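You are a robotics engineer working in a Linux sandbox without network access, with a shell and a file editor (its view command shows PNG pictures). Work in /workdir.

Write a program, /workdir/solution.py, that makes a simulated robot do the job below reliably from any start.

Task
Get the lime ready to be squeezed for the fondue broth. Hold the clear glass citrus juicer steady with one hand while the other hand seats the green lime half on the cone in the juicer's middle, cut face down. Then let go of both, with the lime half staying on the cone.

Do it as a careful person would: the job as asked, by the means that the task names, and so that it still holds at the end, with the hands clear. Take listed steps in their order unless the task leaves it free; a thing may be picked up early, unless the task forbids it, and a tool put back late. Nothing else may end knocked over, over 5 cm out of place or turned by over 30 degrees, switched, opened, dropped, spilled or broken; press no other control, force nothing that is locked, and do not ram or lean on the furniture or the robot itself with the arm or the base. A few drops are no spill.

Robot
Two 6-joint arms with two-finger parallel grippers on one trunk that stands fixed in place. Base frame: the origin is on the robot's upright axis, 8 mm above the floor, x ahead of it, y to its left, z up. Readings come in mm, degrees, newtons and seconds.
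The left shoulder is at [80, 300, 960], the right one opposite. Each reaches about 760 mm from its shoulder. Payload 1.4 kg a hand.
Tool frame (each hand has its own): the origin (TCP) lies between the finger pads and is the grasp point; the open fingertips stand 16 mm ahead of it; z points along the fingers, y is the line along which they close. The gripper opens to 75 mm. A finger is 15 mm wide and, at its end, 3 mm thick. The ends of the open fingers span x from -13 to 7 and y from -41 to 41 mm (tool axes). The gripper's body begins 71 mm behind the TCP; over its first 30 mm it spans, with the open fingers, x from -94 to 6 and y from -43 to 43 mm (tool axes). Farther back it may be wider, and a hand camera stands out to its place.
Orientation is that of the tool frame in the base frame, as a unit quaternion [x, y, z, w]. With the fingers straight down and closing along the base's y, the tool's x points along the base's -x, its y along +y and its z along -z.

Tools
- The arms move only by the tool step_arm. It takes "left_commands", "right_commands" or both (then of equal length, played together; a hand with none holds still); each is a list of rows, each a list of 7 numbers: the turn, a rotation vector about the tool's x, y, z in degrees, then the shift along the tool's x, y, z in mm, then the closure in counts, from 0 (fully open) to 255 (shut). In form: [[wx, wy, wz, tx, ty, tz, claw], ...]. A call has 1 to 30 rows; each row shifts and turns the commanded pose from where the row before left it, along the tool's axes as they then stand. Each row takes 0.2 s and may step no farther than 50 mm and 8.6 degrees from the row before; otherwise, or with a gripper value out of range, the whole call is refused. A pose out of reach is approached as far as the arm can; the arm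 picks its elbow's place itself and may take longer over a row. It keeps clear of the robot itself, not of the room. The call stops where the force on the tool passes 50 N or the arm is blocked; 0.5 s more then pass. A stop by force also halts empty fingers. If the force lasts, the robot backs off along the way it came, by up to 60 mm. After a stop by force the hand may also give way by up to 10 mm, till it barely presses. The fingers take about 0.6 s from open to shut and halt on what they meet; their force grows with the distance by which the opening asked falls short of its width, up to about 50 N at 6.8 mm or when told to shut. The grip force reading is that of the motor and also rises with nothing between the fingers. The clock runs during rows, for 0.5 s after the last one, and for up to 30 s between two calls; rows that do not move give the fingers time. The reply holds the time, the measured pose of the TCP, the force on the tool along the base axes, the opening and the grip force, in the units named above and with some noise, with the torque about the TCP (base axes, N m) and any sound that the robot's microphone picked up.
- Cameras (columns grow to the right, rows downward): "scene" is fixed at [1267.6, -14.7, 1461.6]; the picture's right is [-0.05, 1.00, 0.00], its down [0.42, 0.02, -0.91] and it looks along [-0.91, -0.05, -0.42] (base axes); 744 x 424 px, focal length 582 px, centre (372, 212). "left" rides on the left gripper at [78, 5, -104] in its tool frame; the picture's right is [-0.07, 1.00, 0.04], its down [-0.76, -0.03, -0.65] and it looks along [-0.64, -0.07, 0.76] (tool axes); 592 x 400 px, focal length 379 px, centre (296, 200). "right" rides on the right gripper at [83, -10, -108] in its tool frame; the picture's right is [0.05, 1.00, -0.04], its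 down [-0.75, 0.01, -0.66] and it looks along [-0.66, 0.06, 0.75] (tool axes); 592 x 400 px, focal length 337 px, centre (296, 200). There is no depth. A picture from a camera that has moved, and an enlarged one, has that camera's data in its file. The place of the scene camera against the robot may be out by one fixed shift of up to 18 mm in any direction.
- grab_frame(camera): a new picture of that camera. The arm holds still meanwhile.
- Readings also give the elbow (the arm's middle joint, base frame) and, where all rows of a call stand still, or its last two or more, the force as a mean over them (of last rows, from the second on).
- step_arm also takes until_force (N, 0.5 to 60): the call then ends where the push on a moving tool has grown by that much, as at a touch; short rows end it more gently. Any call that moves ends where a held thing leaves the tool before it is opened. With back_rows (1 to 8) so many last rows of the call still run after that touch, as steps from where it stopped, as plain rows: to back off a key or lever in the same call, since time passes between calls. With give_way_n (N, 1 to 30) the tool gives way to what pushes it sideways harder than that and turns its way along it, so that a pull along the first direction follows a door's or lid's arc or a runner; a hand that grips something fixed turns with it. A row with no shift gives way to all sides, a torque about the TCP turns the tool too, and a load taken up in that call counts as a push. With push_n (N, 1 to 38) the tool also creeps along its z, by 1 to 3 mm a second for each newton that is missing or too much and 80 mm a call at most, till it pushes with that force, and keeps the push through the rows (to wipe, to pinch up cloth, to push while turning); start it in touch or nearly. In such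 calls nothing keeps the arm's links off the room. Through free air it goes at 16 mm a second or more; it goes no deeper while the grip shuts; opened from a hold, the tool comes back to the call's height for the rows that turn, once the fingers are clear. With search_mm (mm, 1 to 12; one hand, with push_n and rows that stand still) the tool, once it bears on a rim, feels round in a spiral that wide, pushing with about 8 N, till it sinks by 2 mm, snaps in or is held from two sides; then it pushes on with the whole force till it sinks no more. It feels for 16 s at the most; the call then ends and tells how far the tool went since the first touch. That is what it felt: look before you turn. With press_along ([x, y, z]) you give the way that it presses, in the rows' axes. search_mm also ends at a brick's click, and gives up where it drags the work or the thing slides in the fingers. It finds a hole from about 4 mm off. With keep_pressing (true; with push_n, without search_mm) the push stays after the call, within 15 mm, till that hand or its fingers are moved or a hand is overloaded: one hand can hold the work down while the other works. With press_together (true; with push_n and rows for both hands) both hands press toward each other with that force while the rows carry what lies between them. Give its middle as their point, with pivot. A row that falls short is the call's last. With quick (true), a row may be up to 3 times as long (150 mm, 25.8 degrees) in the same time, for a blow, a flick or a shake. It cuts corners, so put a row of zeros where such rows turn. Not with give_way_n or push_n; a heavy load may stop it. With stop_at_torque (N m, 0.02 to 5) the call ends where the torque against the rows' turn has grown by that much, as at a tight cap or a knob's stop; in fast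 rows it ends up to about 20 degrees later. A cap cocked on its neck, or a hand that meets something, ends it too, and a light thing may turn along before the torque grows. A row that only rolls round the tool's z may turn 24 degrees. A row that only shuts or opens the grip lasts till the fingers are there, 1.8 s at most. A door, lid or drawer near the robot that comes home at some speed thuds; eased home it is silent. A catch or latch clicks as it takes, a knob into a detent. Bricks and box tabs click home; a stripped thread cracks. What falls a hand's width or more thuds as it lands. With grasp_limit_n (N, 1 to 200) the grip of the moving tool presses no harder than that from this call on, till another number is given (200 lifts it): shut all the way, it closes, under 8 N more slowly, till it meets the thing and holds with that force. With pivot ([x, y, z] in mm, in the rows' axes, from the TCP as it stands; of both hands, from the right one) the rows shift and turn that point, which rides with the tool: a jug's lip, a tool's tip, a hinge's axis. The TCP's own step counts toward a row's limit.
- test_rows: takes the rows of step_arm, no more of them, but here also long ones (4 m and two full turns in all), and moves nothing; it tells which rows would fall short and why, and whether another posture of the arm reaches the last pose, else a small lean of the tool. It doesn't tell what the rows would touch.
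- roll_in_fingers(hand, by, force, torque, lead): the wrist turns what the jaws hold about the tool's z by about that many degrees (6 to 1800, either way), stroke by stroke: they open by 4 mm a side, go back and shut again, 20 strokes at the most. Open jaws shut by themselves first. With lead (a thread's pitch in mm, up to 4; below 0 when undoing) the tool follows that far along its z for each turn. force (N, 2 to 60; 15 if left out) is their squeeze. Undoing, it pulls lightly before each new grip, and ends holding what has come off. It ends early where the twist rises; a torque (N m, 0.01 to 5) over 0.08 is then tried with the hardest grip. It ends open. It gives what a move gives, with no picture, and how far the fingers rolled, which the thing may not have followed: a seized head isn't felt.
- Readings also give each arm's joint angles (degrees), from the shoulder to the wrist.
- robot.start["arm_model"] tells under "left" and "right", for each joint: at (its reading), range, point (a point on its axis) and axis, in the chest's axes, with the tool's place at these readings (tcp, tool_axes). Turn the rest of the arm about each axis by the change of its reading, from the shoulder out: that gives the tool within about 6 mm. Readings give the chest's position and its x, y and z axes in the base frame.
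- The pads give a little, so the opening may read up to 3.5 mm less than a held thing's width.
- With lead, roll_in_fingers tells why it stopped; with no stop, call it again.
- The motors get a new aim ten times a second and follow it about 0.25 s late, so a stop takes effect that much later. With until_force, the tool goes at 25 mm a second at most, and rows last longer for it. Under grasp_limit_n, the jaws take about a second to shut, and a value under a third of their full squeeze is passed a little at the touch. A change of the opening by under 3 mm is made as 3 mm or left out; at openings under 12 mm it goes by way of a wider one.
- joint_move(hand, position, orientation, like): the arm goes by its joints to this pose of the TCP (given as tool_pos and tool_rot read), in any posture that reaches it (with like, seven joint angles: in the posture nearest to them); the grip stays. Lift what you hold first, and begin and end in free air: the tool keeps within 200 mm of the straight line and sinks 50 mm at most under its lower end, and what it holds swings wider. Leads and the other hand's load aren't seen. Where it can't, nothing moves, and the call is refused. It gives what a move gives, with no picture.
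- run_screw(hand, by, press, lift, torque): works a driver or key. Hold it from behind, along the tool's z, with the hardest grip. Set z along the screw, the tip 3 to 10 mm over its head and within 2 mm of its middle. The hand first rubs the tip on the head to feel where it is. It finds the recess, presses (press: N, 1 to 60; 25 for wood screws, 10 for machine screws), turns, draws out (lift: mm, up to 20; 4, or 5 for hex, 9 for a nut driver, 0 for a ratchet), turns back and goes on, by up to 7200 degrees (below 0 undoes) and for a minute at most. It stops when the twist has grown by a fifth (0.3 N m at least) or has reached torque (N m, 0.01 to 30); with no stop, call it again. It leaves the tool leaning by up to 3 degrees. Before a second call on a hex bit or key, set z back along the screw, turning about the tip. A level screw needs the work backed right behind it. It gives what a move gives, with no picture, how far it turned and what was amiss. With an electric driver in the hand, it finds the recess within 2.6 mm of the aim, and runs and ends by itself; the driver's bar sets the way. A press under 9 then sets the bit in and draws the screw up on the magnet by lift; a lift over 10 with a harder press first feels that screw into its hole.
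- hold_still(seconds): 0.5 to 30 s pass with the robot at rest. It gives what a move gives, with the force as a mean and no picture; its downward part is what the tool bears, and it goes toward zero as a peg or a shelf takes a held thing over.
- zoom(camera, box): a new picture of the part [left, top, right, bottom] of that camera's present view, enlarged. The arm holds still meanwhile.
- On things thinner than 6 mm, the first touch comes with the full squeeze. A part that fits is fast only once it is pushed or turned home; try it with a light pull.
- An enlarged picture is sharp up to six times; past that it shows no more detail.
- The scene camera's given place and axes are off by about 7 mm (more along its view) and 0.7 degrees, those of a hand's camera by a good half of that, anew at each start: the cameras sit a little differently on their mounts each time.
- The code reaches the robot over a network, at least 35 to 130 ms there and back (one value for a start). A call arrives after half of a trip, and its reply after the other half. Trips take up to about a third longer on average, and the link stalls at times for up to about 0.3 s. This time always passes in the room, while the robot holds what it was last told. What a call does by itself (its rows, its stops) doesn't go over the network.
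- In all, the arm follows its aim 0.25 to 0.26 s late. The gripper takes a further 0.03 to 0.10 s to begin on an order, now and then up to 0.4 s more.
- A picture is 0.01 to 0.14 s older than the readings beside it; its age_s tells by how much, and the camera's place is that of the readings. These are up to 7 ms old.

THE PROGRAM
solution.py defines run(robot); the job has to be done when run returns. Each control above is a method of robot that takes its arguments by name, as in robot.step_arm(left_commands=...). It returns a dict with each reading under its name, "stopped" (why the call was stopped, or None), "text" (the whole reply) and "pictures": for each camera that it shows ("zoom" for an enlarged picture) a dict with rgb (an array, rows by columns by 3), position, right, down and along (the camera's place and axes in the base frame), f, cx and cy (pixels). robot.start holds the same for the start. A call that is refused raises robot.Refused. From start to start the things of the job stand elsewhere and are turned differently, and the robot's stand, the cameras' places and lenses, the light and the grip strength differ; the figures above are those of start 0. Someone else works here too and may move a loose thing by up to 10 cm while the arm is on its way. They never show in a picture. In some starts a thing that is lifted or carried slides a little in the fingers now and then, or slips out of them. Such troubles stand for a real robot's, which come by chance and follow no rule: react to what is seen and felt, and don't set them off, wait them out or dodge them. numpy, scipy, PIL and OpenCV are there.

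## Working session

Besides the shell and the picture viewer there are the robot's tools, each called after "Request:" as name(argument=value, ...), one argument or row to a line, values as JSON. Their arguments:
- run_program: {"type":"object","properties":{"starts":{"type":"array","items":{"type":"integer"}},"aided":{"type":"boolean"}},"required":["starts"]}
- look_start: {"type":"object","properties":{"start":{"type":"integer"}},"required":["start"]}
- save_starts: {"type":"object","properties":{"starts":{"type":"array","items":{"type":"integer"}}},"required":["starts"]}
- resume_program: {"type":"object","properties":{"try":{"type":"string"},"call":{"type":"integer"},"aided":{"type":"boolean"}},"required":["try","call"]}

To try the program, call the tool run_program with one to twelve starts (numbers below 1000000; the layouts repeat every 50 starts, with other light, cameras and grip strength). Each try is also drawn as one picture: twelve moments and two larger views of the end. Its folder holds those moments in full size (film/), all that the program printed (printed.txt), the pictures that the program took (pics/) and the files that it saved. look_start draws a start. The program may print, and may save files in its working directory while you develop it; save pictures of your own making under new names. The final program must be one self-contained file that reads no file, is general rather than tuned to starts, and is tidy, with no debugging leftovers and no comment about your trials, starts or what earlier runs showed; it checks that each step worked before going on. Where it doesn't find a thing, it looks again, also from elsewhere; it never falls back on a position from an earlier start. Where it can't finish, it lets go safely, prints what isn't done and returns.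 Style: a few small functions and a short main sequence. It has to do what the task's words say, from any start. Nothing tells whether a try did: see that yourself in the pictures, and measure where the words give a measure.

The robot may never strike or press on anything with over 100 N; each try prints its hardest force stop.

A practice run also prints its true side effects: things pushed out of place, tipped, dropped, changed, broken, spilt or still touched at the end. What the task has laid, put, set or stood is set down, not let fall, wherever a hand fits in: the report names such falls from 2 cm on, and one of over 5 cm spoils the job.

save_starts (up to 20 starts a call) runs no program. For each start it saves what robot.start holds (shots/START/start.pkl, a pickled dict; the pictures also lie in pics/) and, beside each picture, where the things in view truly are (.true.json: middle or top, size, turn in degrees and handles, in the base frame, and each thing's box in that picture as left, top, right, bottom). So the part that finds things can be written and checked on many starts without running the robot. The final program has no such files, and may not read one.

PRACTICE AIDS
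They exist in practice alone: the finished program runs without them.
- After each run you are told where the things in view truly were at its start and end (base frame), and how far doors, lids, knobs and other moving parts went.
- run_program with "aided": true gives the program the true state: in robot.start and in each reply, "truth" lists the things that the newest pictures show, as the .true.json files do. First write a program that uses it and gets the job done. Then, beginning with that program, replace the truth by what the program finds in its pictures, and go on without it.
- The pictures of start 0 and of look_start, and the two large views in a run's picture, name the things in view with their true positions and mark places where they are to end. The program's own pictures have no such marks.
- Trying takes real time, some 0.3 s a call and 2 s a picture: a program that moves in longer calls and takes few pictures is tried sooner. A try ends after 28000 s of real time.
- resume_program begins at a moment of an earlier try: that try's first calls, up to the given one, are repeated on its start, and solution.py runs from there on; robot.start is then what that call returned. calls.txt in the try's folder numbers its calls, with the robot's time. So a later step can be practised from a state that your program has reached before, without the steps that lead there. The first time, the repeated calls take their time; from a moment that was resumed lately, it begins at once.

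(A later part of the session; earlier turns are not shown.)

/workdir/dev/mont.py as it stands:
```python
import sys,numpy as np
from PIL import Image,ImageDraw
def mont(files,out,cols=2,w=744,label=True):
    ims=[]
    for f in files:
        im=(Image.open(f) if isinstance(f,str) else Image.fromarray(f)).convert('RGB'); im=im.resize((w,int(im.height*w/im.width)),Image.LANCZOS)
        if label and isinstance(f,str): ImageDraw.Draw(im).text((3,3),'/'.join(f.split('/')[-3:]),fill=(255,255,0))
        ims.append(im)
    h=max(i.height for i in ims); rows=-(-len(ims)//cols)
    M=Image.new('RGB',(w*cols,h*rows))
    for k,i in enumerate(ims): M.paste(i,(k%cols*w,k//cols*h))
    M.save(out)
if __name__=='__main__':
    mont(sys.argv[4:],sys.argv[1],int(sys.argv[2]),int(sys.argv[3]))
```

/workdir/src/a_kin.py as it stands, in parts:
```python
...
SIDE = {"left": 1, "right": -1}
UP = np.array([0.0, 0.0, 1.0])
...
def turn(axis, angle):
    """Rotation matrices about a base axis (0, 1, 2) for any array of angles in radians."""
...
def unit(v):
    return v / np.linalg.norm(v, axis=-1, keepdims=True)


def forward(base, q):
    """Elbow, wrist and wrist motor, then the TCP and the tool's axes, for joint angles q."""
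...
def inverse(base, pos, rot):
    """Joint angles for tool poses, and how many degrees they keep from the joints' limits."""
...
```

```bash
cd /workdir; cat > dev/rec.py <<'E'

import pickle
LOG = open('log.txt', 'w')
def log(*a): print(*a, file=LOG, flush=True)
np.set_printoptions(precision=1, suppress=True, linewidth=170)
class Rec:
    def __init__(s, robot):
        s.robot, s.start, s.Refused, s.calls = robot, robot.start, robot.Refused, [('start', {}, robot.start)]
    def __getattr__(s, name):
        def f(**kw):
            r = getattr(s.robot, name)(**kw); s.calls.append((name, kw, r))
            extra = {k: v for k, v in r.items() if isinstance(v, str) and k != 'text' and 'times' not in k}
            if extra: log('   !!', len(s.calls) - 1, name, extra)
            return r
        return f
    def save(s): pickle.dump(s.calls, open('calls.pkl', 'wb'))
E
cat > dev/e3.py <<'E'
class Arm:
    def __init__(s,robot,hand):
        s.robot,s.hand=robot,hand;s.claw=0;s.base=np.array([60,300*SIDE[hand],960.]);s.read(robot.start);s.cp,s.cR=s.p.copy(),s.R.copy()
    def read(s,r):
        h=s.hand;s.p=np.array(r[h+'_tool_pos']);s.R=Rotation.from_quat(r[h+'_tool_rot']).as_matrix()
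    def goq(s,q,claw=None):
        if claw is not None: s.claw=claw
        q0=inverse(s.base,s.cp,s.cR)[0]
        n=int(np.degrees(abs(q-q0).sum())/7)+1
        *_,P,R=forward(s.base,np.linspace(q0,q,n+1)[1:])
        rows=[]
        for p,r in zip(P,R):
            rows.append([*Rotation.from_matrix(s.cR.T@r).as_rotvec(degrees=True).tolist(),*(s.cR.T@(p-s.cp)).tolist(),s.claw]);s.cp,s.cR=p,r
        for i in range(0,n,30): s.read(s.robot.step_arm(**{s.hand+'_commands':rows[i:i+30]}))
        log(s.hand,s.p,s.p-s.cp)
    def go(s,p,tilt,claw=None):
        p=np.array(p,float);d=p-s.base
        for t in range(tilt,100):
            q,m=inverse(s.base,p,turn(2,np.arctan2(d[1],d[0]))@turn(1,np.radians(180-t)))
            if m>0: return s.goq(q,claw)
def zoom(robot,p,r):
    c=robot.start['pictures']['scene']
    d=np.array(p)-c['position'];z=d@c['along'];u=c['cx']+c['f']*(d@c['right'])/z;v=c['cy']+c['f']*(d@c['down'])/z
    a=min(372,r*c['f']/z);b=a*424/744;u=np.clip(u,a,744-a);v=np.clip(v,b,424-b)
    return robot.zoom(camera='scene',box=[round(float(x),1) for x in (u-a,v-b,u+a,v+b)])
def run(robot):
    robot=Rec(robot)
    arms=[Arm(robot,h) for h in SIDE]
    Q=lambda a,k:np.radians([-k*SIDE[a.hand],-12,70,76,(k-3)*SIDE[a.hand],105*SIDE[a.hand]])
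    for a in arms:
        d=unit((a.p-a.base)*[1,1,0])
        a.go(a.base+d*240+UP*(a.p[2]+30-960),0);a.go(a.base+d*240+UP*130,25,255);a.go(a.base+[240,0,280],55);a.goq(Q(a,0))
    robot.grab_frame(camera='scene')
    for a in arms:
        for k in np.linspace(0,70,8):
            a.goq(Q(a,k));robot.grab_frame(camera=a.hand)
        a.goq(Q(a,0))
    T={t['name']:t for t in robot.grab_frame(camera='scene')['truth']}
    L=np.array(T['lime half']['centre']);C=np.array(T['juicer cone']['top']);L[2]=C[2]=T['lime half']['foot_top_z'][0]
    zoom(robot,L+15*UP,150);zoom(robot,C+25*UP,200)
    if not any(k in n for n in T for k in('jar','bottle','mill','funnel','box','jug')):
        for a,P in ((arms[1],L),(arms[1],C),(arms[0],C)):
            a.go(a.base+[240,0,280],55,0)
            d=unit((P-a.base)*[1,1,0])
            for back,h in ((120,150),(70,110),(30,90),(0,80 if P is C else 55)):
                a.go(P-back*d+h*UP,35);robot.grab_frame(camera=a.hand)
            zoom(robot,P+50*UP,220)
            a.go(P+150*UP-100*d,35);a.go(a.base+[240,0,280],55)
    else:
        for a in arms: a.go(a.base+[240,0,330],85)
    robot.save()
E
cat src/a_kin.py dev/rec.py dev/e3.py > solution.py
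```

```text
(no output)
```

Request:
run_program(
  starts=[0,16,23,25,1,10,13,24,33,8],
  aided=true,
)

```text
start 0: the program ran to its end; ended at 97 s after 82 calls; force stops 0; side effects: none; picture: runs/007_start0/film.png
truly, at the start (base frame, mm): glass citrus juicer middle [596.0, 111.0, 986.0], turned -94.0 degrees; lime half middle [581.0, -107.0, 976.0], turned -112.0 degrees; juicer cone top [586.0, 112.0, 989.0], turned 45.0 degrees; four zone key middle [487.0, 439.0, 964.0], slid to -0.0 (shut 0.0, open 2.0); three zone key middle [492.0, 488.0, 964.0], slid to -0.0 (shut 0.0, open 2.0); wooden spoon middle [495.0, -445.0, 967.0], turned -11.0 degrees; fondue pot middle [493.0, -688.0, 1015.0], turned -75.0 degrees; lemongrass stalk middle [645.0, -311.0, 964.0], turned -24.0 degrees
truly, at the end (base frame, mm): glass citrus juicer middle [596.0, 111.0, 986.0], turned -94.0 degrees; lime half middle [557.0, -49.0, 976.0], turned -113.0 degrees; juicer cone top [586.0, 112.0, 989.0], turned 45.0 degrees; four zone key middle [487.0, 439.0, 964.0], slid to -0.0 (shut 0.0, open 2.0); three zone key middle [492.0, 488.0, 964.0], slid to -0.0 (shut 0.0, open 2.0); wooden spoon middle [495.0, -445.0, 967.0], turned -11.0 degrees; lemongrass stalk middle [645.0, -311.0, 964.0], turned -24.0 degrees
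truly, parts that move: four zone key slides from 0 (shut) to 2 (open) mm: -0 at the start, -0 to -0 on the way, -0 at the end; three zone key slides from 0 (shut) to 2 (open) mm: -0 at the start, -0 to -0 on the way, -0 at the end; two zone key slides from 0 (shut) to 2 (open) mm: -0 at the start, -0 to -0 on the way, -0 at the end; one zone key slides from 0 (shut) to 2 (open) mm: -0 at the start, -0 to -0 on the way, -0 at the end; plus key slides from 0 (shut) to 2 (open) mm: -0 at the start, -0 to -0 on the way, -0 at the end; spring onion leaf turns from -70 (shut) to 70 (open) degrees: 0 at the start, 0 to 0 on the way, 0 at the end; top utensil unit drawer slides from 0 (shut) to 510 (open) mm: 0 at the start, 0 to 0 on the way, 0 at the end; spring onion leaf turns from -70 (shut) to 70 (open) degrees: 0 at the start, 0 to 0 on the way, 0 at the end

start 16: the program ran to its end; ended at 105 s after 82 calls; force stops 0; side effects: none; picture: runs/007_start16/film.png
truly, at the start (base frame, mm): glass citrus juicer middle [525.0, 106.0, 878.0], turned -134.0 degrees; lime half middle [559.0, -146.0, 870.0], turned -136.0 degrees; juicer cone top [519.0, 112.0, 881.0], turned 5.0 degrees; four zone key middle [430.0, 428.0, 859.0], slid to -0.0 (shut 0.0, open 1.0); wooden spoon middle [530.0, -343.0, 862.0], turned -5.0 degrees; three zone key middle [429.0, 470.0, 859.0], slid to -0.0 (shut 0.0, open 1.0); two zone key middle [428.0, 512.0, 859.0], slid to -0.0 (shut 0.0, open 1.0); one zone key middle [427.0, 555.0, 859.0], slid to -0.0 (shut 0.0, open 1.0); fondue pot middle [554.0, -554.0, 904.0], turned -69.0 degrees; top utensil unit drawer middle [588.0, 95.0, 741.0], slid to 0.0 (shut 0.0, open 447.0); lemongrass stalk middle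 [695.0, -153.0, 859.0], turned -5.0 degrees; spring onion middle [735.0, 136.0, 883.0], turned -76.0 degrees; teaspoon middle [775.0, 235.0, 882.0], turned 4.0 degrees; second utensil unit drawer middle [588.0, 95.0, 605.0], slid to 0.0 (shut 0.0, open 447.0); spring onion middle [776.0, 127.0, 883.0], turned -77.0 degrees; store cupboard door middle [413.0, -417.0, 487.0], turned to 0.0 degrees (shut 0.0, open 108.0)
truly, at the end (base frame, mm): glass citrus juicer middle [525.0, 106.0, 878.0], turned -134.0 degrees; lime half middle [559.0, -146.0, 870.0], turned -136.0 degrees; juicer cone top [519.0, 112.0, 881.0], turned 5.0 degrees; four zone key middle [430.0, 428.0, 859.0], slid to -0.0 (shut 0.0, open 1.0); three zone key middle [429.0, 470.0, 859.0], slid to -0.0 (shut 0.0, open 1.0); wooden spoon middle [530.0, -343.0, 862.0], turned -5.0 degrees
truly, parts that move: four zone key slides from 0 (shut) to 1 (open) mm: -0 at the start, -0 to -0 on the way, -0 at the end; three zone key slides from 0 (shut) to 1 (open) mm: -0 at the start, -0 to -0 on the way, -0 at the end; two zone key slides from 0 (shut) to 1 (open) mm: -0 at the start, -0 to -0 on the way, -0 at the end; one zone key slides from 0 (shut) to 1 (open) mm: -0 at the start, -0 to -0 on the way, -0 at the end; top utensil unit drawer slides from 0 (shut) to 447 (open) mm: 0 at the start, 0 to 0 on the way, 0 at the end; second utensil unit drawer slides from 0 (shut) to 447 (open) mm: 0 at the start, 0 to 0 on the way, 0 at the end; store cupboard door turns from 0 (shut) to 108 (open) degrees: 0 at the start, 0 to 0 on the way, 0 at the end; kitchen scale tare button slides from 0 (shut) to 2 (open) mm: -0 at the start, -0 to -0 on the way, -0 at the end

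start 23: the program ran to its end; ended at 102 s after 82 calls; force stops 0; side effects: none; picture: runs/007_start23/film.png
truly, at the start (base frame, mm): glass citrus juicer middle [587.0, 141.0, 991.0], turned -6.0 degrees; lime half middle [574.0, -96.0, 981.0], turned 80.0 degrees; juicer cone top [586.0, 130.0, 994.0], turned 133.0 degrees; wooden spoon middle [653.0, -346.0, 973.0], turned -33.0 degrees; four zone key middle [579.0, 543.0, 969.0], slid to -0.0 (shut 0.0, open 2.0); three zone key middle [579.0, 591.0, 969.0], slid to -0.0 (shut 0.0, open 2.0); top utensil unit drawer middle [748.0, 163.0, 835.0], slid to 0.0 (shut 0.0, open 506.0); store cupboard door middle [537.0, -412.0, 548.0], turned to 0.0 degrees (shut 0.0, open 108.0); two zone key middle [579.0, 639.0, 969.0], slid to -0.0 (shut 0.0, open 2.0); one zone key middle [579.0, 687.0, 969.0], slid to -0.0 (shut 0.0, open 2.0); second utensil unit drawer middle [748.0, 163.0, 682.0], slid to 0.0 (shut 0.0, open 506.0)
truly, at the end (base frame, mm): glass citrus juicer middle [587.0, 141.0, 991.0], turned -6.0 degrees; lime half middle [574.0, -96.0, 981.0], turned 80.0 degrees; juicer cone top [586.0, 130.0, 994.0], turned 133.0 degrees
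truly, parts that move: four zone key slides from 0 (shut) to 2 (open) mm: -0 at the start, -0 to -0 on the way, -0 at the end; three zone key slides from 0 (shut) to 2 (open) mm: -0 at the start, -0 to -0 on the way, -0 at the end; top utensil unit drawer slides from 0 (shut) to 506 (open) mm: 0 at the start, 0 to 0 on the way, 0 at the end; store cupboard door turns from 0 (shut) to 108 (open) degrees: 0 at the start, 0 to 0 on the way, 0 at the end; two zone key slides from 0 (shut) to 2 (open) mm: -0 at the start, -0 to -0 on the way, -0 at the end; one zone key slides from 0 (shut) to 2 (open) mm: -0 at the start, -0 to -0 on the way, -0 at the end; second utensil unit drawer slides from 0 (shut) to 506 (open) mm: 0 at the start, 0 to 0 on the way, 0 at the end; spring onion leaf turns from -70 (shut) to 70 (open) degrees: 0 at the start, 0 to 0 on the way, 0 at the end

start 25: the program ran to its end; ended at 102 s after 82 calls; force stops 0; side effects: none; picture: runs/007_start25/film.png
truly, at the start (base frame, mm): glass citrus juicer middle [501.0, 102.0, 945.0], turned 119.0 degrees; lime half middle [594.0, -242.0, 935.0], turned -22.0 degrees; juicer cone top [509.0, 106.0, 948.0], turned -102.0 degrees; two zone key middle [384.0, 493.0, 924.0], slid to -0.0 (shut 0.0, open 2.0); three zone key middle [389.0, 447.0, 924.0], slid to -0.0 (shut 0.0, open 2.0); one zone key middle [379.0, 539.0, 924.0], slid to -0.0 (shut 0.0, open 2.0); four zone key middle [394.0, 401.0, 924.0], slid to -0.0 (shut 0.0, open 2.0); plus key middle [371.0, 609.0, 924.0], slid to -0.0 (shut 0.0, open 2.0); minus key middle [366.0, 655.0, 924.0], slid to -0.0 (shut 0.0, open 2.0); wooden spoon middle [577.0, -423.0, 927.0], turned 0.0 degrees; lemongrass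 stalk middle [718.0, -196.0, 924.0], turned -27.0 degrees; lemongrass stalk middle [741.0, -275.0, 924.0], turned 20.0 degrees
truly, at the end (base frame, mm): glass citrus juicer middle [501.0, 102.0, 945.0], turned 119.0 degrees; lime half middle [594.0, -242.0, 935.0], turned -22.0 degrees; juicer cone top [509.0, 106.0, 948.0], turned -102.0 degrees; four zone key middle [394.0, 401.0, 924.0], slid to -0.0 (shut 0.0, open 2.0); three zone key middle [389.0, 447.0, 924.0], slid to -0.0 (shut 0.0, open 2.0); two zone key middle [384.0, 493.0, 924.0], slid to -0.0 (shut 0.0, open 2.0); one zone key middle [379.0, 539.0, 924.0], slid to -0.0 (shut 0.0, open 2.0)
truly, parts that move: two zone key slides from 0 (shut) to 2 (open) mm: -0 at the start, -0 to -0 on the way, -0 at the end; three zone key slides from 0 (shut) to 2 (open) mm: -0 at the start, -0 to -0 on the way, -0 at the end; one zone key slides from 0 (shut) to 2 (open) mm: -0 at the start, -0 to -0 on the way, -0 at the end; four zone key slides from 0 (shut) to 2 (open) mm: -0 at the start, -0 to -0 on the way, -0 at the end; plus key slides from 0 (shut) to 2 (open) mm: -0 at the start, -0 to -0 on the way, -0 at the end; minus key slides from 0 (shut) to 2 (open) mm: -0 at the start, -0 to -0 on the way, -0 at the end; spring onion leaf turns from -70 (shut) to 70 (open) degrees: 0 at the start, 0 to 0 on the way, 0 at the end; spring onion leaf turns from -70 (shut) to 70 (open) degrees: 0 at the start, 0 to 0 on the way, 0 at the end

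start 1: the program ran to its end; ended at 63 s after 48 calls; force stops 0; side effects: none; picture: runs/007_start1/film.png
truly, at the start (base frame, mm): glass citrus juicer middle [439.0, 202.0, 1004.0], turned 151.0 degrees; lime half middle [539.0, -20.0, 994.0], turned -45.0 degrees; juicer cone top [444.0, 211.0, 1007.0], turned -70.0 degrees; four zone key middle [372.0, 460.0, 982.0], slid to -0.0 (shut 0.0, open 2.0); curry jar middle [465.0, 440.0, 1036.0], turned -108.0 degrees; lid middle [465.0, 440.0, 1084.0], turned -108.0 degrees; paprika jar middle [568.0, 402.0, 1036.0], turned -15.0 degrees; washing-up liquid bottle middle [507.0, -238.0, 1097.0], turned -89.0 degrees; wooden spoon middle [569.0, -403.0, 985.0], turned 1.0 degrees; lid middle [507.0, -238.0, 1211.0], turned -89.0 degrees; top utensil unit drawer middle [587.0, 100.0, 847.0], slid to 0.0 (shut 0.0, open 510.0); spring onion middle [691.0, 187.0, 1010.0], turned -83.0 degrees; fondue pot middle [619.0, -641.0, 1033.0], turned -63.0 degrees; spring onion middle [737.0, 171.0, 1010.0], turned -83.0 degrees
truly, at the end (base frame, mm): glass citrus juicer middle [439.0, 202.0, 1004.0], turned 151.0 degrees; lime half middle [539.0, -20.0, 994.0], turned -45.0 degrees; juicer cone top [444.0, 211.0, 1007.0], turned -70.0 degrees; lid middle [507.0, -238.0, 1211.0], turned -89.0 degrees; lid middle [465.0, 440.0, 1084.0], turned -108.0 degrees; washing-up liquid bottle middle [507.0, -238.0, 1097.0], turned -89.0 degrees; curry jar middle [465.0, 440.0, 1036.0], turned -108.0 degrees; lid middle [568.0, 402.0, 1084.0], turned -15.0 degrees; four zone key middle [372.0, 460.0, 982.0], slid to -0.0 (shut 0.0, open 2.0); three zone key middle [367.0, 508.0, 982.0], slid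 to -0.0 (shut 0.0, open 2.0); paprika jar middle [568.0, 402.0, 1036.0], turned -15.0 degrees; wooden spoon middle [569.0, -403.0, 985.0], turned 1.0 degrees
truly, parts that move: four zone key slides from 0 (shut) to 2 (open) mm: -0 at the start, -0 to -0 on the way, -0 at the end; top utensil unit drawer slides from 0 (shut) to 510 (open) mm: 0 at the start, 0 to 0 on the way, 0 at the end; three zone key slides from 0 (shut) to 2 (open) mm: -0 at the start, -0 to -0 on the way, -0 at the end

start 10: the program ran to its end; ended at 60 s after 48 calls; force stops 0; side effects: none; picture: runs/007_start10/film.png
truly, at the start (base frame, mm): glass citrus juicer middle [493.0, 110.0, 988.0], turned 96.0 degrees; lime half middle [661.0, -176.0, 978.0], turned 167.0 degrees; juicer cone top [503.0, 111.0, 991.0], turned -125.0 degrees; two zone key middle [442.0, 497.0, 966.0], slid to -0.0 (shut 0.0, open 2.0); three zone key middle [447.0, 449.0, 966.0], slid to -0.0 (shut 0.0, open 2.0); one zone key middle [438.0, 544.0, 966.0], slid to -0.0 (shut 0.0, open 2.0); four zone key middle [451.0, 401.0, 966.0], slid to -0.0 (shut 0.0, open 2.0); plus key middle [431.0, 617.0, 966.0], slid to -0.0 (shut 0.0, open 2.0); minus key middle [427.0, 665.0, 966.0], slid to -0.0 (shut 0.0, open 2.0); power key middle [422.0, 713.0, 966.0], slid to -0.0 (shut 0.0, open 2.0); chilli sauce bottle middle [542.0, -84.0, 1065.0], turned 57.0 degrees; wooden spoon middle [624.0, -458.0, 969.0], turned -1.0 degrees; lid middle [542.0, -84.0, 1163.0], turned 57.0 degrees
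truly, at the end (base frame, mm): glass citrus juicer middle [493.0, 110.0, 988.0], turned 96.0 degrees; lime half middle [661.0, -176.0, 978.0], turned 167.0 degrees; juicer cone top [503.0, 111.0, 991.0], turned -125.0 degrees; lid middle [542.0, -84.0, 1163.0], turned 57.0 degrees; four zone key middle [451.0, 401.0, 966.0], slid to -0.0 (shut 0.0, open 2.0); three zone key middle [447.0, 449.0, 966.0], slid to -0.0 (shut 0.0, open 2.0); two zone key middle [442.0, 497.0, 966.0], slid to -0.0 (shut 0.0, open 2.0); chilli sauce bottle middle [542.0, -84.0, 1065.0], turned 57.0 degrees; one zone key middle [438.0, 544.0, 966.0], slid to -0.0 (shut 0.0, open 2.0)
truly, parts that move: two zone key slides from 0 (shut) to 2 (open) mm: -0 at the start, -0 to -0 on the way, -0 at the end; three zone key slides from 0 (shut) to 2 (open) mm: -0 at the start, -0 to -0 on the way, -0 at the end; one zone key slides from 0 (shut) to 2 (open) mm: -0 at the start, -0 to -0 on the way, -0 at the end; four zone key slides from 0 (shut) to 2 (open) mm: -0 at the start, -0 to -0 on the way, -0 at the end; plus key slides from 0 (shut) to 2 (open) mm: -0 at the start, -0 to -0 on the way, -0 at the end; minus key slides from 0 (shut) to 2 (open) mm: -0 at the start, -0 to -0 on the way, -0 at the end; power key slides from 0 (shut) to 2 (open) mm: -0 at the start, -0 to -0 on the way, -0 at the end

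start 13: the program ran to its end; ended at 62 s after 48 calls; force stops 0; side effects: none; picture: runs/007_start13/film.png
truly, at the start (base frame, mm): glass citrus juicer middle [414.0, 96.0, 847.0], turned -140.0 degrees; lime half middle [361.0, -37.0, 839.0], turned -74.0 degrees; juicer cone top [409.0, 103.0, 850.0], turned -1.0 degrees; lid middle [557.0, 239.0, 911.0], turned 101.0 degrees; funnel middle [441.0, 364.0, 884.0], turned 108.0 degrees; paprika jar middle [557.0, 239.0, 870.0], turned 101.0 degrees; four zone key middle [356.0, 400.0, 829.0], slid to -0.0 (shut 0.0, open 1.0); pepper mill middle [565.0, -40.0, 905.0], turned 38.0 degrees; three zone key middle [353.0, 441.0, 829.0], slid to -0.0 (shut 0.0, open 1.0); two zone key middle [351.0, 483.0, 829.0], slid to -0.0 (shut 0.0, open 1.0); spring onion middle [645.0, 172.0, 852.0], turned -89.0 degrees; top utensil unit drawer middle [523.0, 81.0, 712.0], slid to 0.0 (shut 0.0, open 438.0); wooden spoon middle [485.0, -350.0, 831.0], turned -2.0 degrees; spring onion middle [682.0, 155.0, 852.0], turned -89.0 degrees; lemongrass stalk middle [644.0, -157.0, 828.0], turned 15.0 degrees; lemongrass stalk middle [646.0, -205.0, 828.0], turned 18.0 degrees
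truly, at the end (base frame, mm): glass citrus juicer middle [414.0, 96.0, 847.0], turned -140.0 degrees; lime half middle [361.0, -37.0, 839.0], turned -74.0 degrees; juicer cone top [409.0, 103.0, 850.0], turned -1.0 degrees
truly, parts that move: four zone key slides from 0 (shut) to 1 (open) mm: -0 at the start, -0 to -0 on the way, -0 at the end; three zone key slides from 0 (shut) to 1 (open) mm: -0 at the start, -0 to -0 on the way, -0 at the end; two zone key slides from 0 (shut) to 1 (open) mm: -0 at the start, -0 to -0 on the way, -0 at the end; top utensil unit drawer slides from 0 (shut) to 438 (open) mm: 0 at the start, 0 to 0 on the way, 0 at the end

start 24: the program ran to its end; ended at 64 s after 48 calls; force stops 0; side effects: none; picture: runs/007_start24/film.png
truly, at the start (base frame, mm): glass citrus juicer middle [522.0, 107.0, 996.0], turned 148.0 degrees; lime half middle [503.0, -121.0, 986.0], turned 135.0 degrees; juicer cone top [527.0, 116.0, 999.0], turned -73.0 degrees; funnel middle [502.0, 346.0, 1034.0], turned 121.0 degrees; wooden spoon middle [480.0, -337.0, 977.0], turned 45.0 degrees; fondue pot middle [552.0, -542.0, 1025.0], turned -68.0 degrees; top utensil unit drawer middle [578.0, 195.0, 839.0], slid to 0.0 (shut 0.0, open 508.0); spring onion middle [711.0, 274.0, 1001.0], turned -87.0 degrees; turmeric jar middle [584.0, -22.0, 1022.0], turned 86.0 degrees; lid middle [584.0, -22.0, 1070.0], turned 86.0 degrees
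truly, at the end (base frame, mm): glass citrus juicer middle [522.0, 107.0, 996.0], turned 148.0 degrees; lime half middle [503.0, -121.0, 986.0], turned 135.0 degrees; juicer cone top [527.0, 116.0, 999.0], turned -73.0 degrees; funnel middle [502.0, 346.0, 1034.0], turned 121.0 degrees; wooden spoon middle [480.0, -337.0, 977.0], turned 45.0 degrees
truly, parts that move: top utensil unit drawer slides from 0 (shut) to 508 (open) mm: 0 at the start, 0 to 0 on the way, 0 at the end; kitchen scale tare button slides from 0 (shut) to 2 (open) mm: -0 at the start, -0 to -0 on the way, -0 at the end

start 33: the program ran to its end; ended at 63 s after 48 calls; force stops 0; side effects: none; picture: runs/007_start33/film.png
truly, at the start (base frame, mm): glass citrus juicer middle [754.0, 121.0, 988.0], turned 172.0 degrees; lime half middle [666.0, -166.0, 978.0], turned 108.0 degrees; juicer cone top [755.0, 132.0, 991.0], turned -49.0 degrees; cumin jar middle [596.0, 269.0, 1015.0], turned -126.0 degrees; lid middle [596.0, 269.0, 1063.0], turned -126.0 degrees; measuring jug middle [710.0, 439.0, 1045.0], turned -24.0 degrees; chilli sauce bottle middle [609.0, -12.0, 1058.0], turned -100.0 degrees; store cupboard door middle [559.0, -505.0, 541.0], turned to 0.0 degrees (shut 0.0, open 108.0); lid middle [609.0, -12.0, 1150.0], turned -100.0 degrees
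truly, at the end (base frame, mm): glass citrus juicer middle [754.0, 121.0, 988.0], turned 172.0 degrees; lime half middle [666.0, -166.0, 978.0], turned 108.0 degrees; juicer cone top [755.0, 132.0, 991.0], turned -49.0 degrees; lid middle [596.0, 269.0, 1063.0], turned -126.0 degrees; cumin jar middle [596.0, 269.0, 1015.0], turned -126.0 degrees; lid middle [609.0, -12.0, 1150.0], turned -100.0 degrees
truly, parts that move: store cupboard door turns from 0 (shut) to 108 (open) degrees: 0 at the start, 0 to 0 on the way, 0 at the end; four zone key slides from 0 (shut) to 2 (open) mm: -0 at the start, -0 to -0 on the way, -0 at the end; three zone key slides from 0 (shut) to 2 (open) mm: -0 at the start, -0 to -0 on the way, -0 at the end; two zone key slides from 0 (shut) to 2 (open) mm: -0 at the start, -0 to -0 on the way, -0 at the end

start 8: the program ran to its end; ended at 59 s after 48 calls; force stops 0; side effects: none; picture: runs/007_start8/film.png
truly, at the start (base frame, mm): glass citrus juicer middle [611.0, 163.0, 989.0], turned -19.0 degrees; lime half middle [646.0, -183.0, 979.0], turned 70.0 degrees; juicer cone top [607.0, 153.0, 992.0], turned 120.0 degrees; four zone key middle [534.0, 415.0, 967.0], slid to -0.0 (shut 0.0, open 2.0); three zone key middle [532.0, 463.0, 967.0], slid to -0.0 (shut 0.0, open 2.0); paprika jar middle [591.0, -333.0, 1015.0], turned -40.0 degrees; two zone key middle [530.0, 511.0, 967.0], slid to -0.0 (shut 0.0, open 2.0); lid middle [591.0, -333.0, 1063.0], turned -40.0 degrees; one zone key middle [527.0, 559.0, 967.0], slid to -0.0 (shut 0.0, open 2.0); soy sauce bottle middle [604.0, 421.0, 1061.0], turned -87.0 degrees; plus key middle [524.0, 633.0, 967.0], slid to -0.0 (shut 0.0, open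 2.0); wooden spoon middle [667.0, -453.0, 970.0], turned -3.0 degrees; lid middle [604.0, 421.0, 1150.0], turned -87.0 degrees; minus key middle [521.0, 680.0, 967.0], slid to -0.0 (shut 0.0, open 2.0)
truly, at the end (base frame, mm): glass citrus juicer middle [611.0, 163.0, 989.0], turned -19.0 degrees; lime half middle [646.0, -183.0, 979.0], turned 70.0 degrees; juicer cone top [607.0, 153.0, 992.0], turned 120.0 degrees; lid middle [604.0, 421.0, 1150.0], turned -87.0 degrees; lid middle [591.0, -333.0, 1063.0], turned -40.0 degrees; soy sauce bottle middle [604.0, 421.0, 1061.0], turned -87.0 degrees; four zone key middle [534.0, 415.0, 967.0], slid to -0.0 (shut 0.0, open 2.0); paprika jar middle [591.0, -333.0, 1015.0], turned -40.0 degrees; three zone key middle [532.0, 463.0, 967.0], slid to -0.0 (shut 0.0, open 2.0)
truly, parts that move: four zone key slides from 0 (shut) to 2 (open) mm: -0 at the start, -0 to -0 on the way, -0 at the end; three zone key slides from 0 (shut) to 2 (open) mm: -0 at the start, -0 to -0 on the way, -0 at the end; two zone key slides from 0 (shut) to 2 (open) mm: -0 at the start, -0 to -0 on the way, -0 at the end; one zone key slides from 0 (shut) to 2 (open) mm: -0 at the start, -0 to -0 on the way, -0 at the end; plus key slides from 0 (shut) to 2 (open) mm: -0 at the start, -0 to -0 on the way, -0 at the end; minus key slides from 0 (shut) to 2 (open) mm: -0 at the start, -0 to -0 on the way, -0 at the end
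```

```bash
cd /workdir; grep -h '!!' runs/007*/log.txt | cut -c1-250
python3 dev/mont.py dev/v.png 3 560 $(ls runs/007_start33/pics/*.png | grep -v -e scene -e zoom -e 000_ | sed -n '1p;4p;8p;9p;12p;16p') $(ls runs/007_start13/pics/*.png | grep -v -e scene -e zoom -e 000_ | sed -n '1p;4p;8p;9p;12p;16p')
```

```text
   !! 9 grab_frame {'taken': ''}
   !! 11 grab_frame {'taken': ''}
   !! 13 grab_frame {'taken': ''}
   !! 15 grab_frame {'taken': ''}
   !! 17 grab_frame {'taken': ''}
   !! 19 grab_frame {'taken': ''}
   !! 21 grab_frame {'taken': ''}
   !! 23 grab_frame {'taken': ''}
   !! 25 grab_frame {'taken': ''}
   !! 28 grab_frame {'taken': ''}
   !! 30 grab_frame {'taken': ''}
   !! 32 grab_frame {'taken': ''}
   !! 34 grab_frame {'taken': ''}
   !! 36 grab_frame {'taken': ''}
   !! 38 grab_frame {'taken': ''}
   !! 40 grab_frame {'taken': ''}
   !! 42 grab_frame {'taken': ''}
   !! 44 grab_frame {'taken': ''}
   !! 49 grab_frame {'taken': ''}
   !! 51 grab_frame {'taken': ''}
   !! 53 grab_frame {'taken': ''}
   !! 55 grab_frame {'taken': ''}
   !! 61 grab_frame {'taken': ''}
   !! 63 grab_frame {'taken': ''}
   !! 65 grab_frame {'taken': ''}
   !! 67 grab_frame {'taken': ''}
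   !! 73 grab_frame {'taken': ''}
   !! 75 grab_frame {'taken': ''}
   !! 77 grab_frame {'taken': ''}
   !! 79 grab_frame {'taken': ''}
   !! 9 grab_frame {'taken': ''}
   !! 11 grab_frame {'taken': ''}
   !! 13 grab_frame {'taken': ''}
   !! 15 grab_frame {'taken': ''}
   !! 17 grab_frame {'taken': ''}
   !! 19 grab_frame {'taken': ''}
   !! 21 grab_frame {'taken': ''}
   !! 23 grab_frame {'taken': ''}
   !! 25 grab_frame {'taken': ''}
   !! 28 grab_frame {'taken': ''}
   !! 30 grab_frame {'taken': ''}
   !! 32 grab_frame {'taken': ''}
   !! 34 grab_frame {'taken': ''}
   !! 36 grab_frame {'taken': ''}
   !! 38 grab_frame {'taken': ''}
   !! 40 grab_frame {'taken': ''}
   !! 42 grab_frame {'taken': ''}
   !! 44 grab_frame {'taken': ''}
   !! 9 grab_frame {'taken': ''}
   !! 11 grab_frame {'taken': ''}
   !! 13 grab_frame {'taken': ''}
   !! 15 grab_frame {'taken': ''}
   !! 17 grab_frame {'taken': ''}
   !! 19 grab_frame {'taken': ''}
   !! 21 grab_frame {'taken': ''}
   !! 23 grab_frame {'taken': ''}
   !! 25 grab_frame {'taken': ''}
   !! 28 grab_frame {'taken': ''}
   !! 30 grab_frame {'taken': ''}
   !! 32 grab_frame {'taken': ''}
   !! 34 grab_frame {'taken': ''}
   !! 36 grab_frame {'taken': ''}
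   !! 38 grab_frame {'taken': ''}
   !! 40 grab_frame {'taken': ''}
   !! 42 grab_frame {'taken': ''}
   !! 44 grab_frame {'taken': ''}
   !! 9 grab_frame {'taken': ''}
   !! 11 grab_frame {'taken': ''}
   !! 13 grab_frame {'taken': ''}
   !! 15 grab_frame {'taken': ''}
   !! 17 grab_frame {'taken': ''}
   !! 19 grab_frame {'taken': ''}
   !! 21 grab_frame {'taken': ''}
   !! 23 grab_frame {'taken': ''}
   !! 25 grab_frame {'taken': ''}
   !! 28 grab_frame {'taken': ''}
   !! 30 grab_frame {'taken': ''}
   !! 32 grab_frame {'taken': ''}
   !! 34 grab_frame {'taken': ''}
   !! 36 grab_frame {'taken': ''}
   !! 38 grab_frame {'taken': ''}
   !! 40 grab_frame {'taken': ''}
   !! 42 grab_frame {'taken': ''}
   !! 44 grab_frame {'taken': ''}
   !! 9 grab_frame {'taken': ''}
   !! 11 grab_frame {'taken': ''}
   !! 13 grab_frame {'taken': ''}
   !! 15 grab_frame {'taken': ''}
   !! 17 grab_frame {'taken': ''}
   !! 19 grab_frame {'taken': ''}
   !! 21 grab_frame {'taken': ''}
   !! 23 grab_frame {'taken': ''}
   !! 25 grab_frame {'taken': ''}
   !! 28 grab_frame {'taken': ''}
   !! 30 grab_frame {'taken': ''}
   !! 32 grab_frame {'taken': ''}
   !! 34 grab_frame {'taken': ''}
   !! 36 grab_frame {'taken': ''}
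   !! 38 grab_frame {'taken': ''}
   !! 40 grab_frame {'taken': ''}
   !! 42 grab_frame {'taken': ''}
   !! 44 grab_frame {'taken': ''}
   !! 49 grab_frame {'taken': ''}
   !! 51 grab_frame {'taken': ''}
   !! 53 grab_frame {'taken': ''}
   !! 55 grab_frame {'taken': ''}
   !! 61 grab_frame {'taken': ''}
   !! 63 grab_frame {'taken': ''}
   !! 65 grab_frame {'taken': ''}
   !! 67 grab_frame {'taken': ''}
   !! 73 grab_frame {'taken': ''}
   !! 75 grab_frame {'taken': ''}
   !! 77 grab_frame {'taken': ''}
   !! 79 grab_frame {'taken': ''}
   !! 9 grab_frame {'taken': ''}
   !! 11 grab_frame {'taken': ''}
   !! 13 grab_frame {'taken': ''}
   !! 15 grab_frame {'taken': ''}
   !! 17 grab_frame {'taken': ''}
   !! 19 grab_frame {'taken': ''}
   !! 21 grab_frame {'taken': ''}
   !! 23 grab_frame {'taken': ''}
   !! 25 grab_frame {'taken': ''}
   !! 28 grab_frame {'taken': ''}
   !! 30 grab_frame {'taken': ''}
   !! 32 grab_frame {'taken': ''}
   !! 34 grab_frame {'taken': ''}
   !! 36 grab_frame {'taken': ''}
   !! 38 grab_frame {'taken': ''}
   !! 40 grab_frame {'taken': ''}
   !! 42 grab_frame {'taken': ''}
   !! 44 grab_frame {'taken': ''}
   !! 49 grab_frame {'taken': ''}
   !! 51 grab_frame {'taken': ''}
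   !! 53 grab_frame {'taken': ''}
   !! 55 grab_frame {'taken': ''}
   !! 61 grab_frame {'taken': ''}
   !! 63 grab_frame {'taken': ''}
   !! 65 grab_frame {'taken': ''}
   !! 67 grab_frame {'taken': ''}
   !! 73 grab_frame {'taken': ''}
   !! 75 grab_frame {'taken': ''}
   !! 77 grab_frame {'taken': ''}
   !! 79 grab_frame {'taken': ''}
   !! 9 grab_frame {'taken': ''}
   !! 11 grab_frame {'taken': ''}
   !! 13 grab_frame {'taken': ''}
   !! 15 grab_frame {'taken': ''}
   !! 17 grab_frame {'taken': ''}
   !! 19 grab_frame {'taken': ''}
   !! 21 grab_frame {'taken': ''}
   !! 23 grab_frame {'taken': ''}
   !! 25 grab_frame {'taken': ''}
   !! 28 grab_frame {'taken': ''}
   !! 30 grab_frame {'taken': ''}
   !! 32 grab_frame {'taken': ''}
   !! 34 grab_frame {'taken': ''}
   !! 36 grab_frame {'taken': ''}
   !! 38 grab_frame {'taken': ''}
   !! 40 grab_frame {'taken': ''}
   !! 42 grab_frame {'taken': ''}
   !! 44 grab_frame {'taken': ''}
   !! 9 grab_frame {'taken': ''}
   !! 11 grab_frame {'taken': ''}
   !! 13 grab_frame {'taken': ''}
   !! 15 grab_frame {'taken': ''}
   !! 17 grab_frame {'taken': ''}
   !! 19 grab_frame {'taken': ''}
   !! 21 grab_frame {'taken': ''}
   !! 23 grab_frame {'taken': ''}
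   !! 25 grab_frame {'taken': ''}
   !! 28 grab_frame {'taken': ''}
   !! 30 grab_frame {'taken': ''}
   !! 32 grab_frame {'taken': ''}
   !! 34 grab_frame {'taken': ''}
   !! 36 grab_frame {'taken': ''}
   !! 38 grab_frame {'taken': ''}
   !! 40 grab_frame {'taken': ''}
   !! 42 grab_frame {'taken': ''}
   !! 44 grab_frame {'taken': ''}
   !! 49 grab_frame {'taken': ''}
   !! 51 grab_frame {'taken': ''}
   !! 53 grab_frame {'taken': ''}
   !! 55 grab_frame {'taken': ''}
   !! 61 grab_frame {'taken': ''}
   !! 63 grab_frame {'taken': ''}
   !! 65 grab_frame {'taken': ''}
   !! 67 grab_frame {'taken': ''}
   !! 73 grab_frame {'taken': ''}
   !! 75 grab_frame {'taken': ''}
   !! 77 grab_frame {'taken': ''}
   !! 79 grab_frame {'taken': ''}
   !! 9 grab_frame {'taken': ''}
   !! 11 grab_frame {'taken': ''}
   !! 13 grab_frame {'taken': ''}
   !! 15 grab_frame {'taken': ''}
   !! 17 grab_frame {'taken': ''}
   !! 19 grab_frame {'taken': ''}
   !! 21 grab_frame {'taken': ''}
   !! 23 grab_frame {'taken': ''}
   !! 25 grab_frame {'taken': ''}
   !! 28 grab_frame {'taken': ''}
   !! 30 grab_frame {'taken': ''}
   !! 32 grab_frame {'taken': ''}
   !! 34 grab_frame {'taken': ''}
   !! 36 grab_frame {'taken': ''}
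   !! 38 grab_frame {'taken': ''}
   !! 40 grab_frame {'taken': ''}
   !! 42 grab_frame {'taken': ''}
   !! 44 grab_frame {'taken': ''}
   !! 9 grab_frame {'taken': ''}
   !! 11 grab_frame {'taken': ''}
   !! 13 grab_frame {'taken': ''}
   !! 15 grab_frame {'taken': ''}
   !! 17 grab_frame {'taken': ''}
   !! 19 grab_frame {'taken': ''}
   !! 21 grab_frame {'taken': ''}
   !! 23 grab_frame {'taken': ''}
   !! 25 grab_frame {'taken': ''}
   !! 28 grab_frame {'taken': ''}
   !! 30 grab_frame {'taken': ''}
   !! 32 grab_frame {'taken': ''}
   !! 34 grab_frame {'taken': ''}
   !! 36 grab_frame {'taken': ''}
   !! 38 grab_frame {'taken': ''}
   !! 40 grab_frame {'taken': ''}
   !! 42 grab_frame {'taken': ''}
   !! 44 grab_frame {'taken': ''}
```

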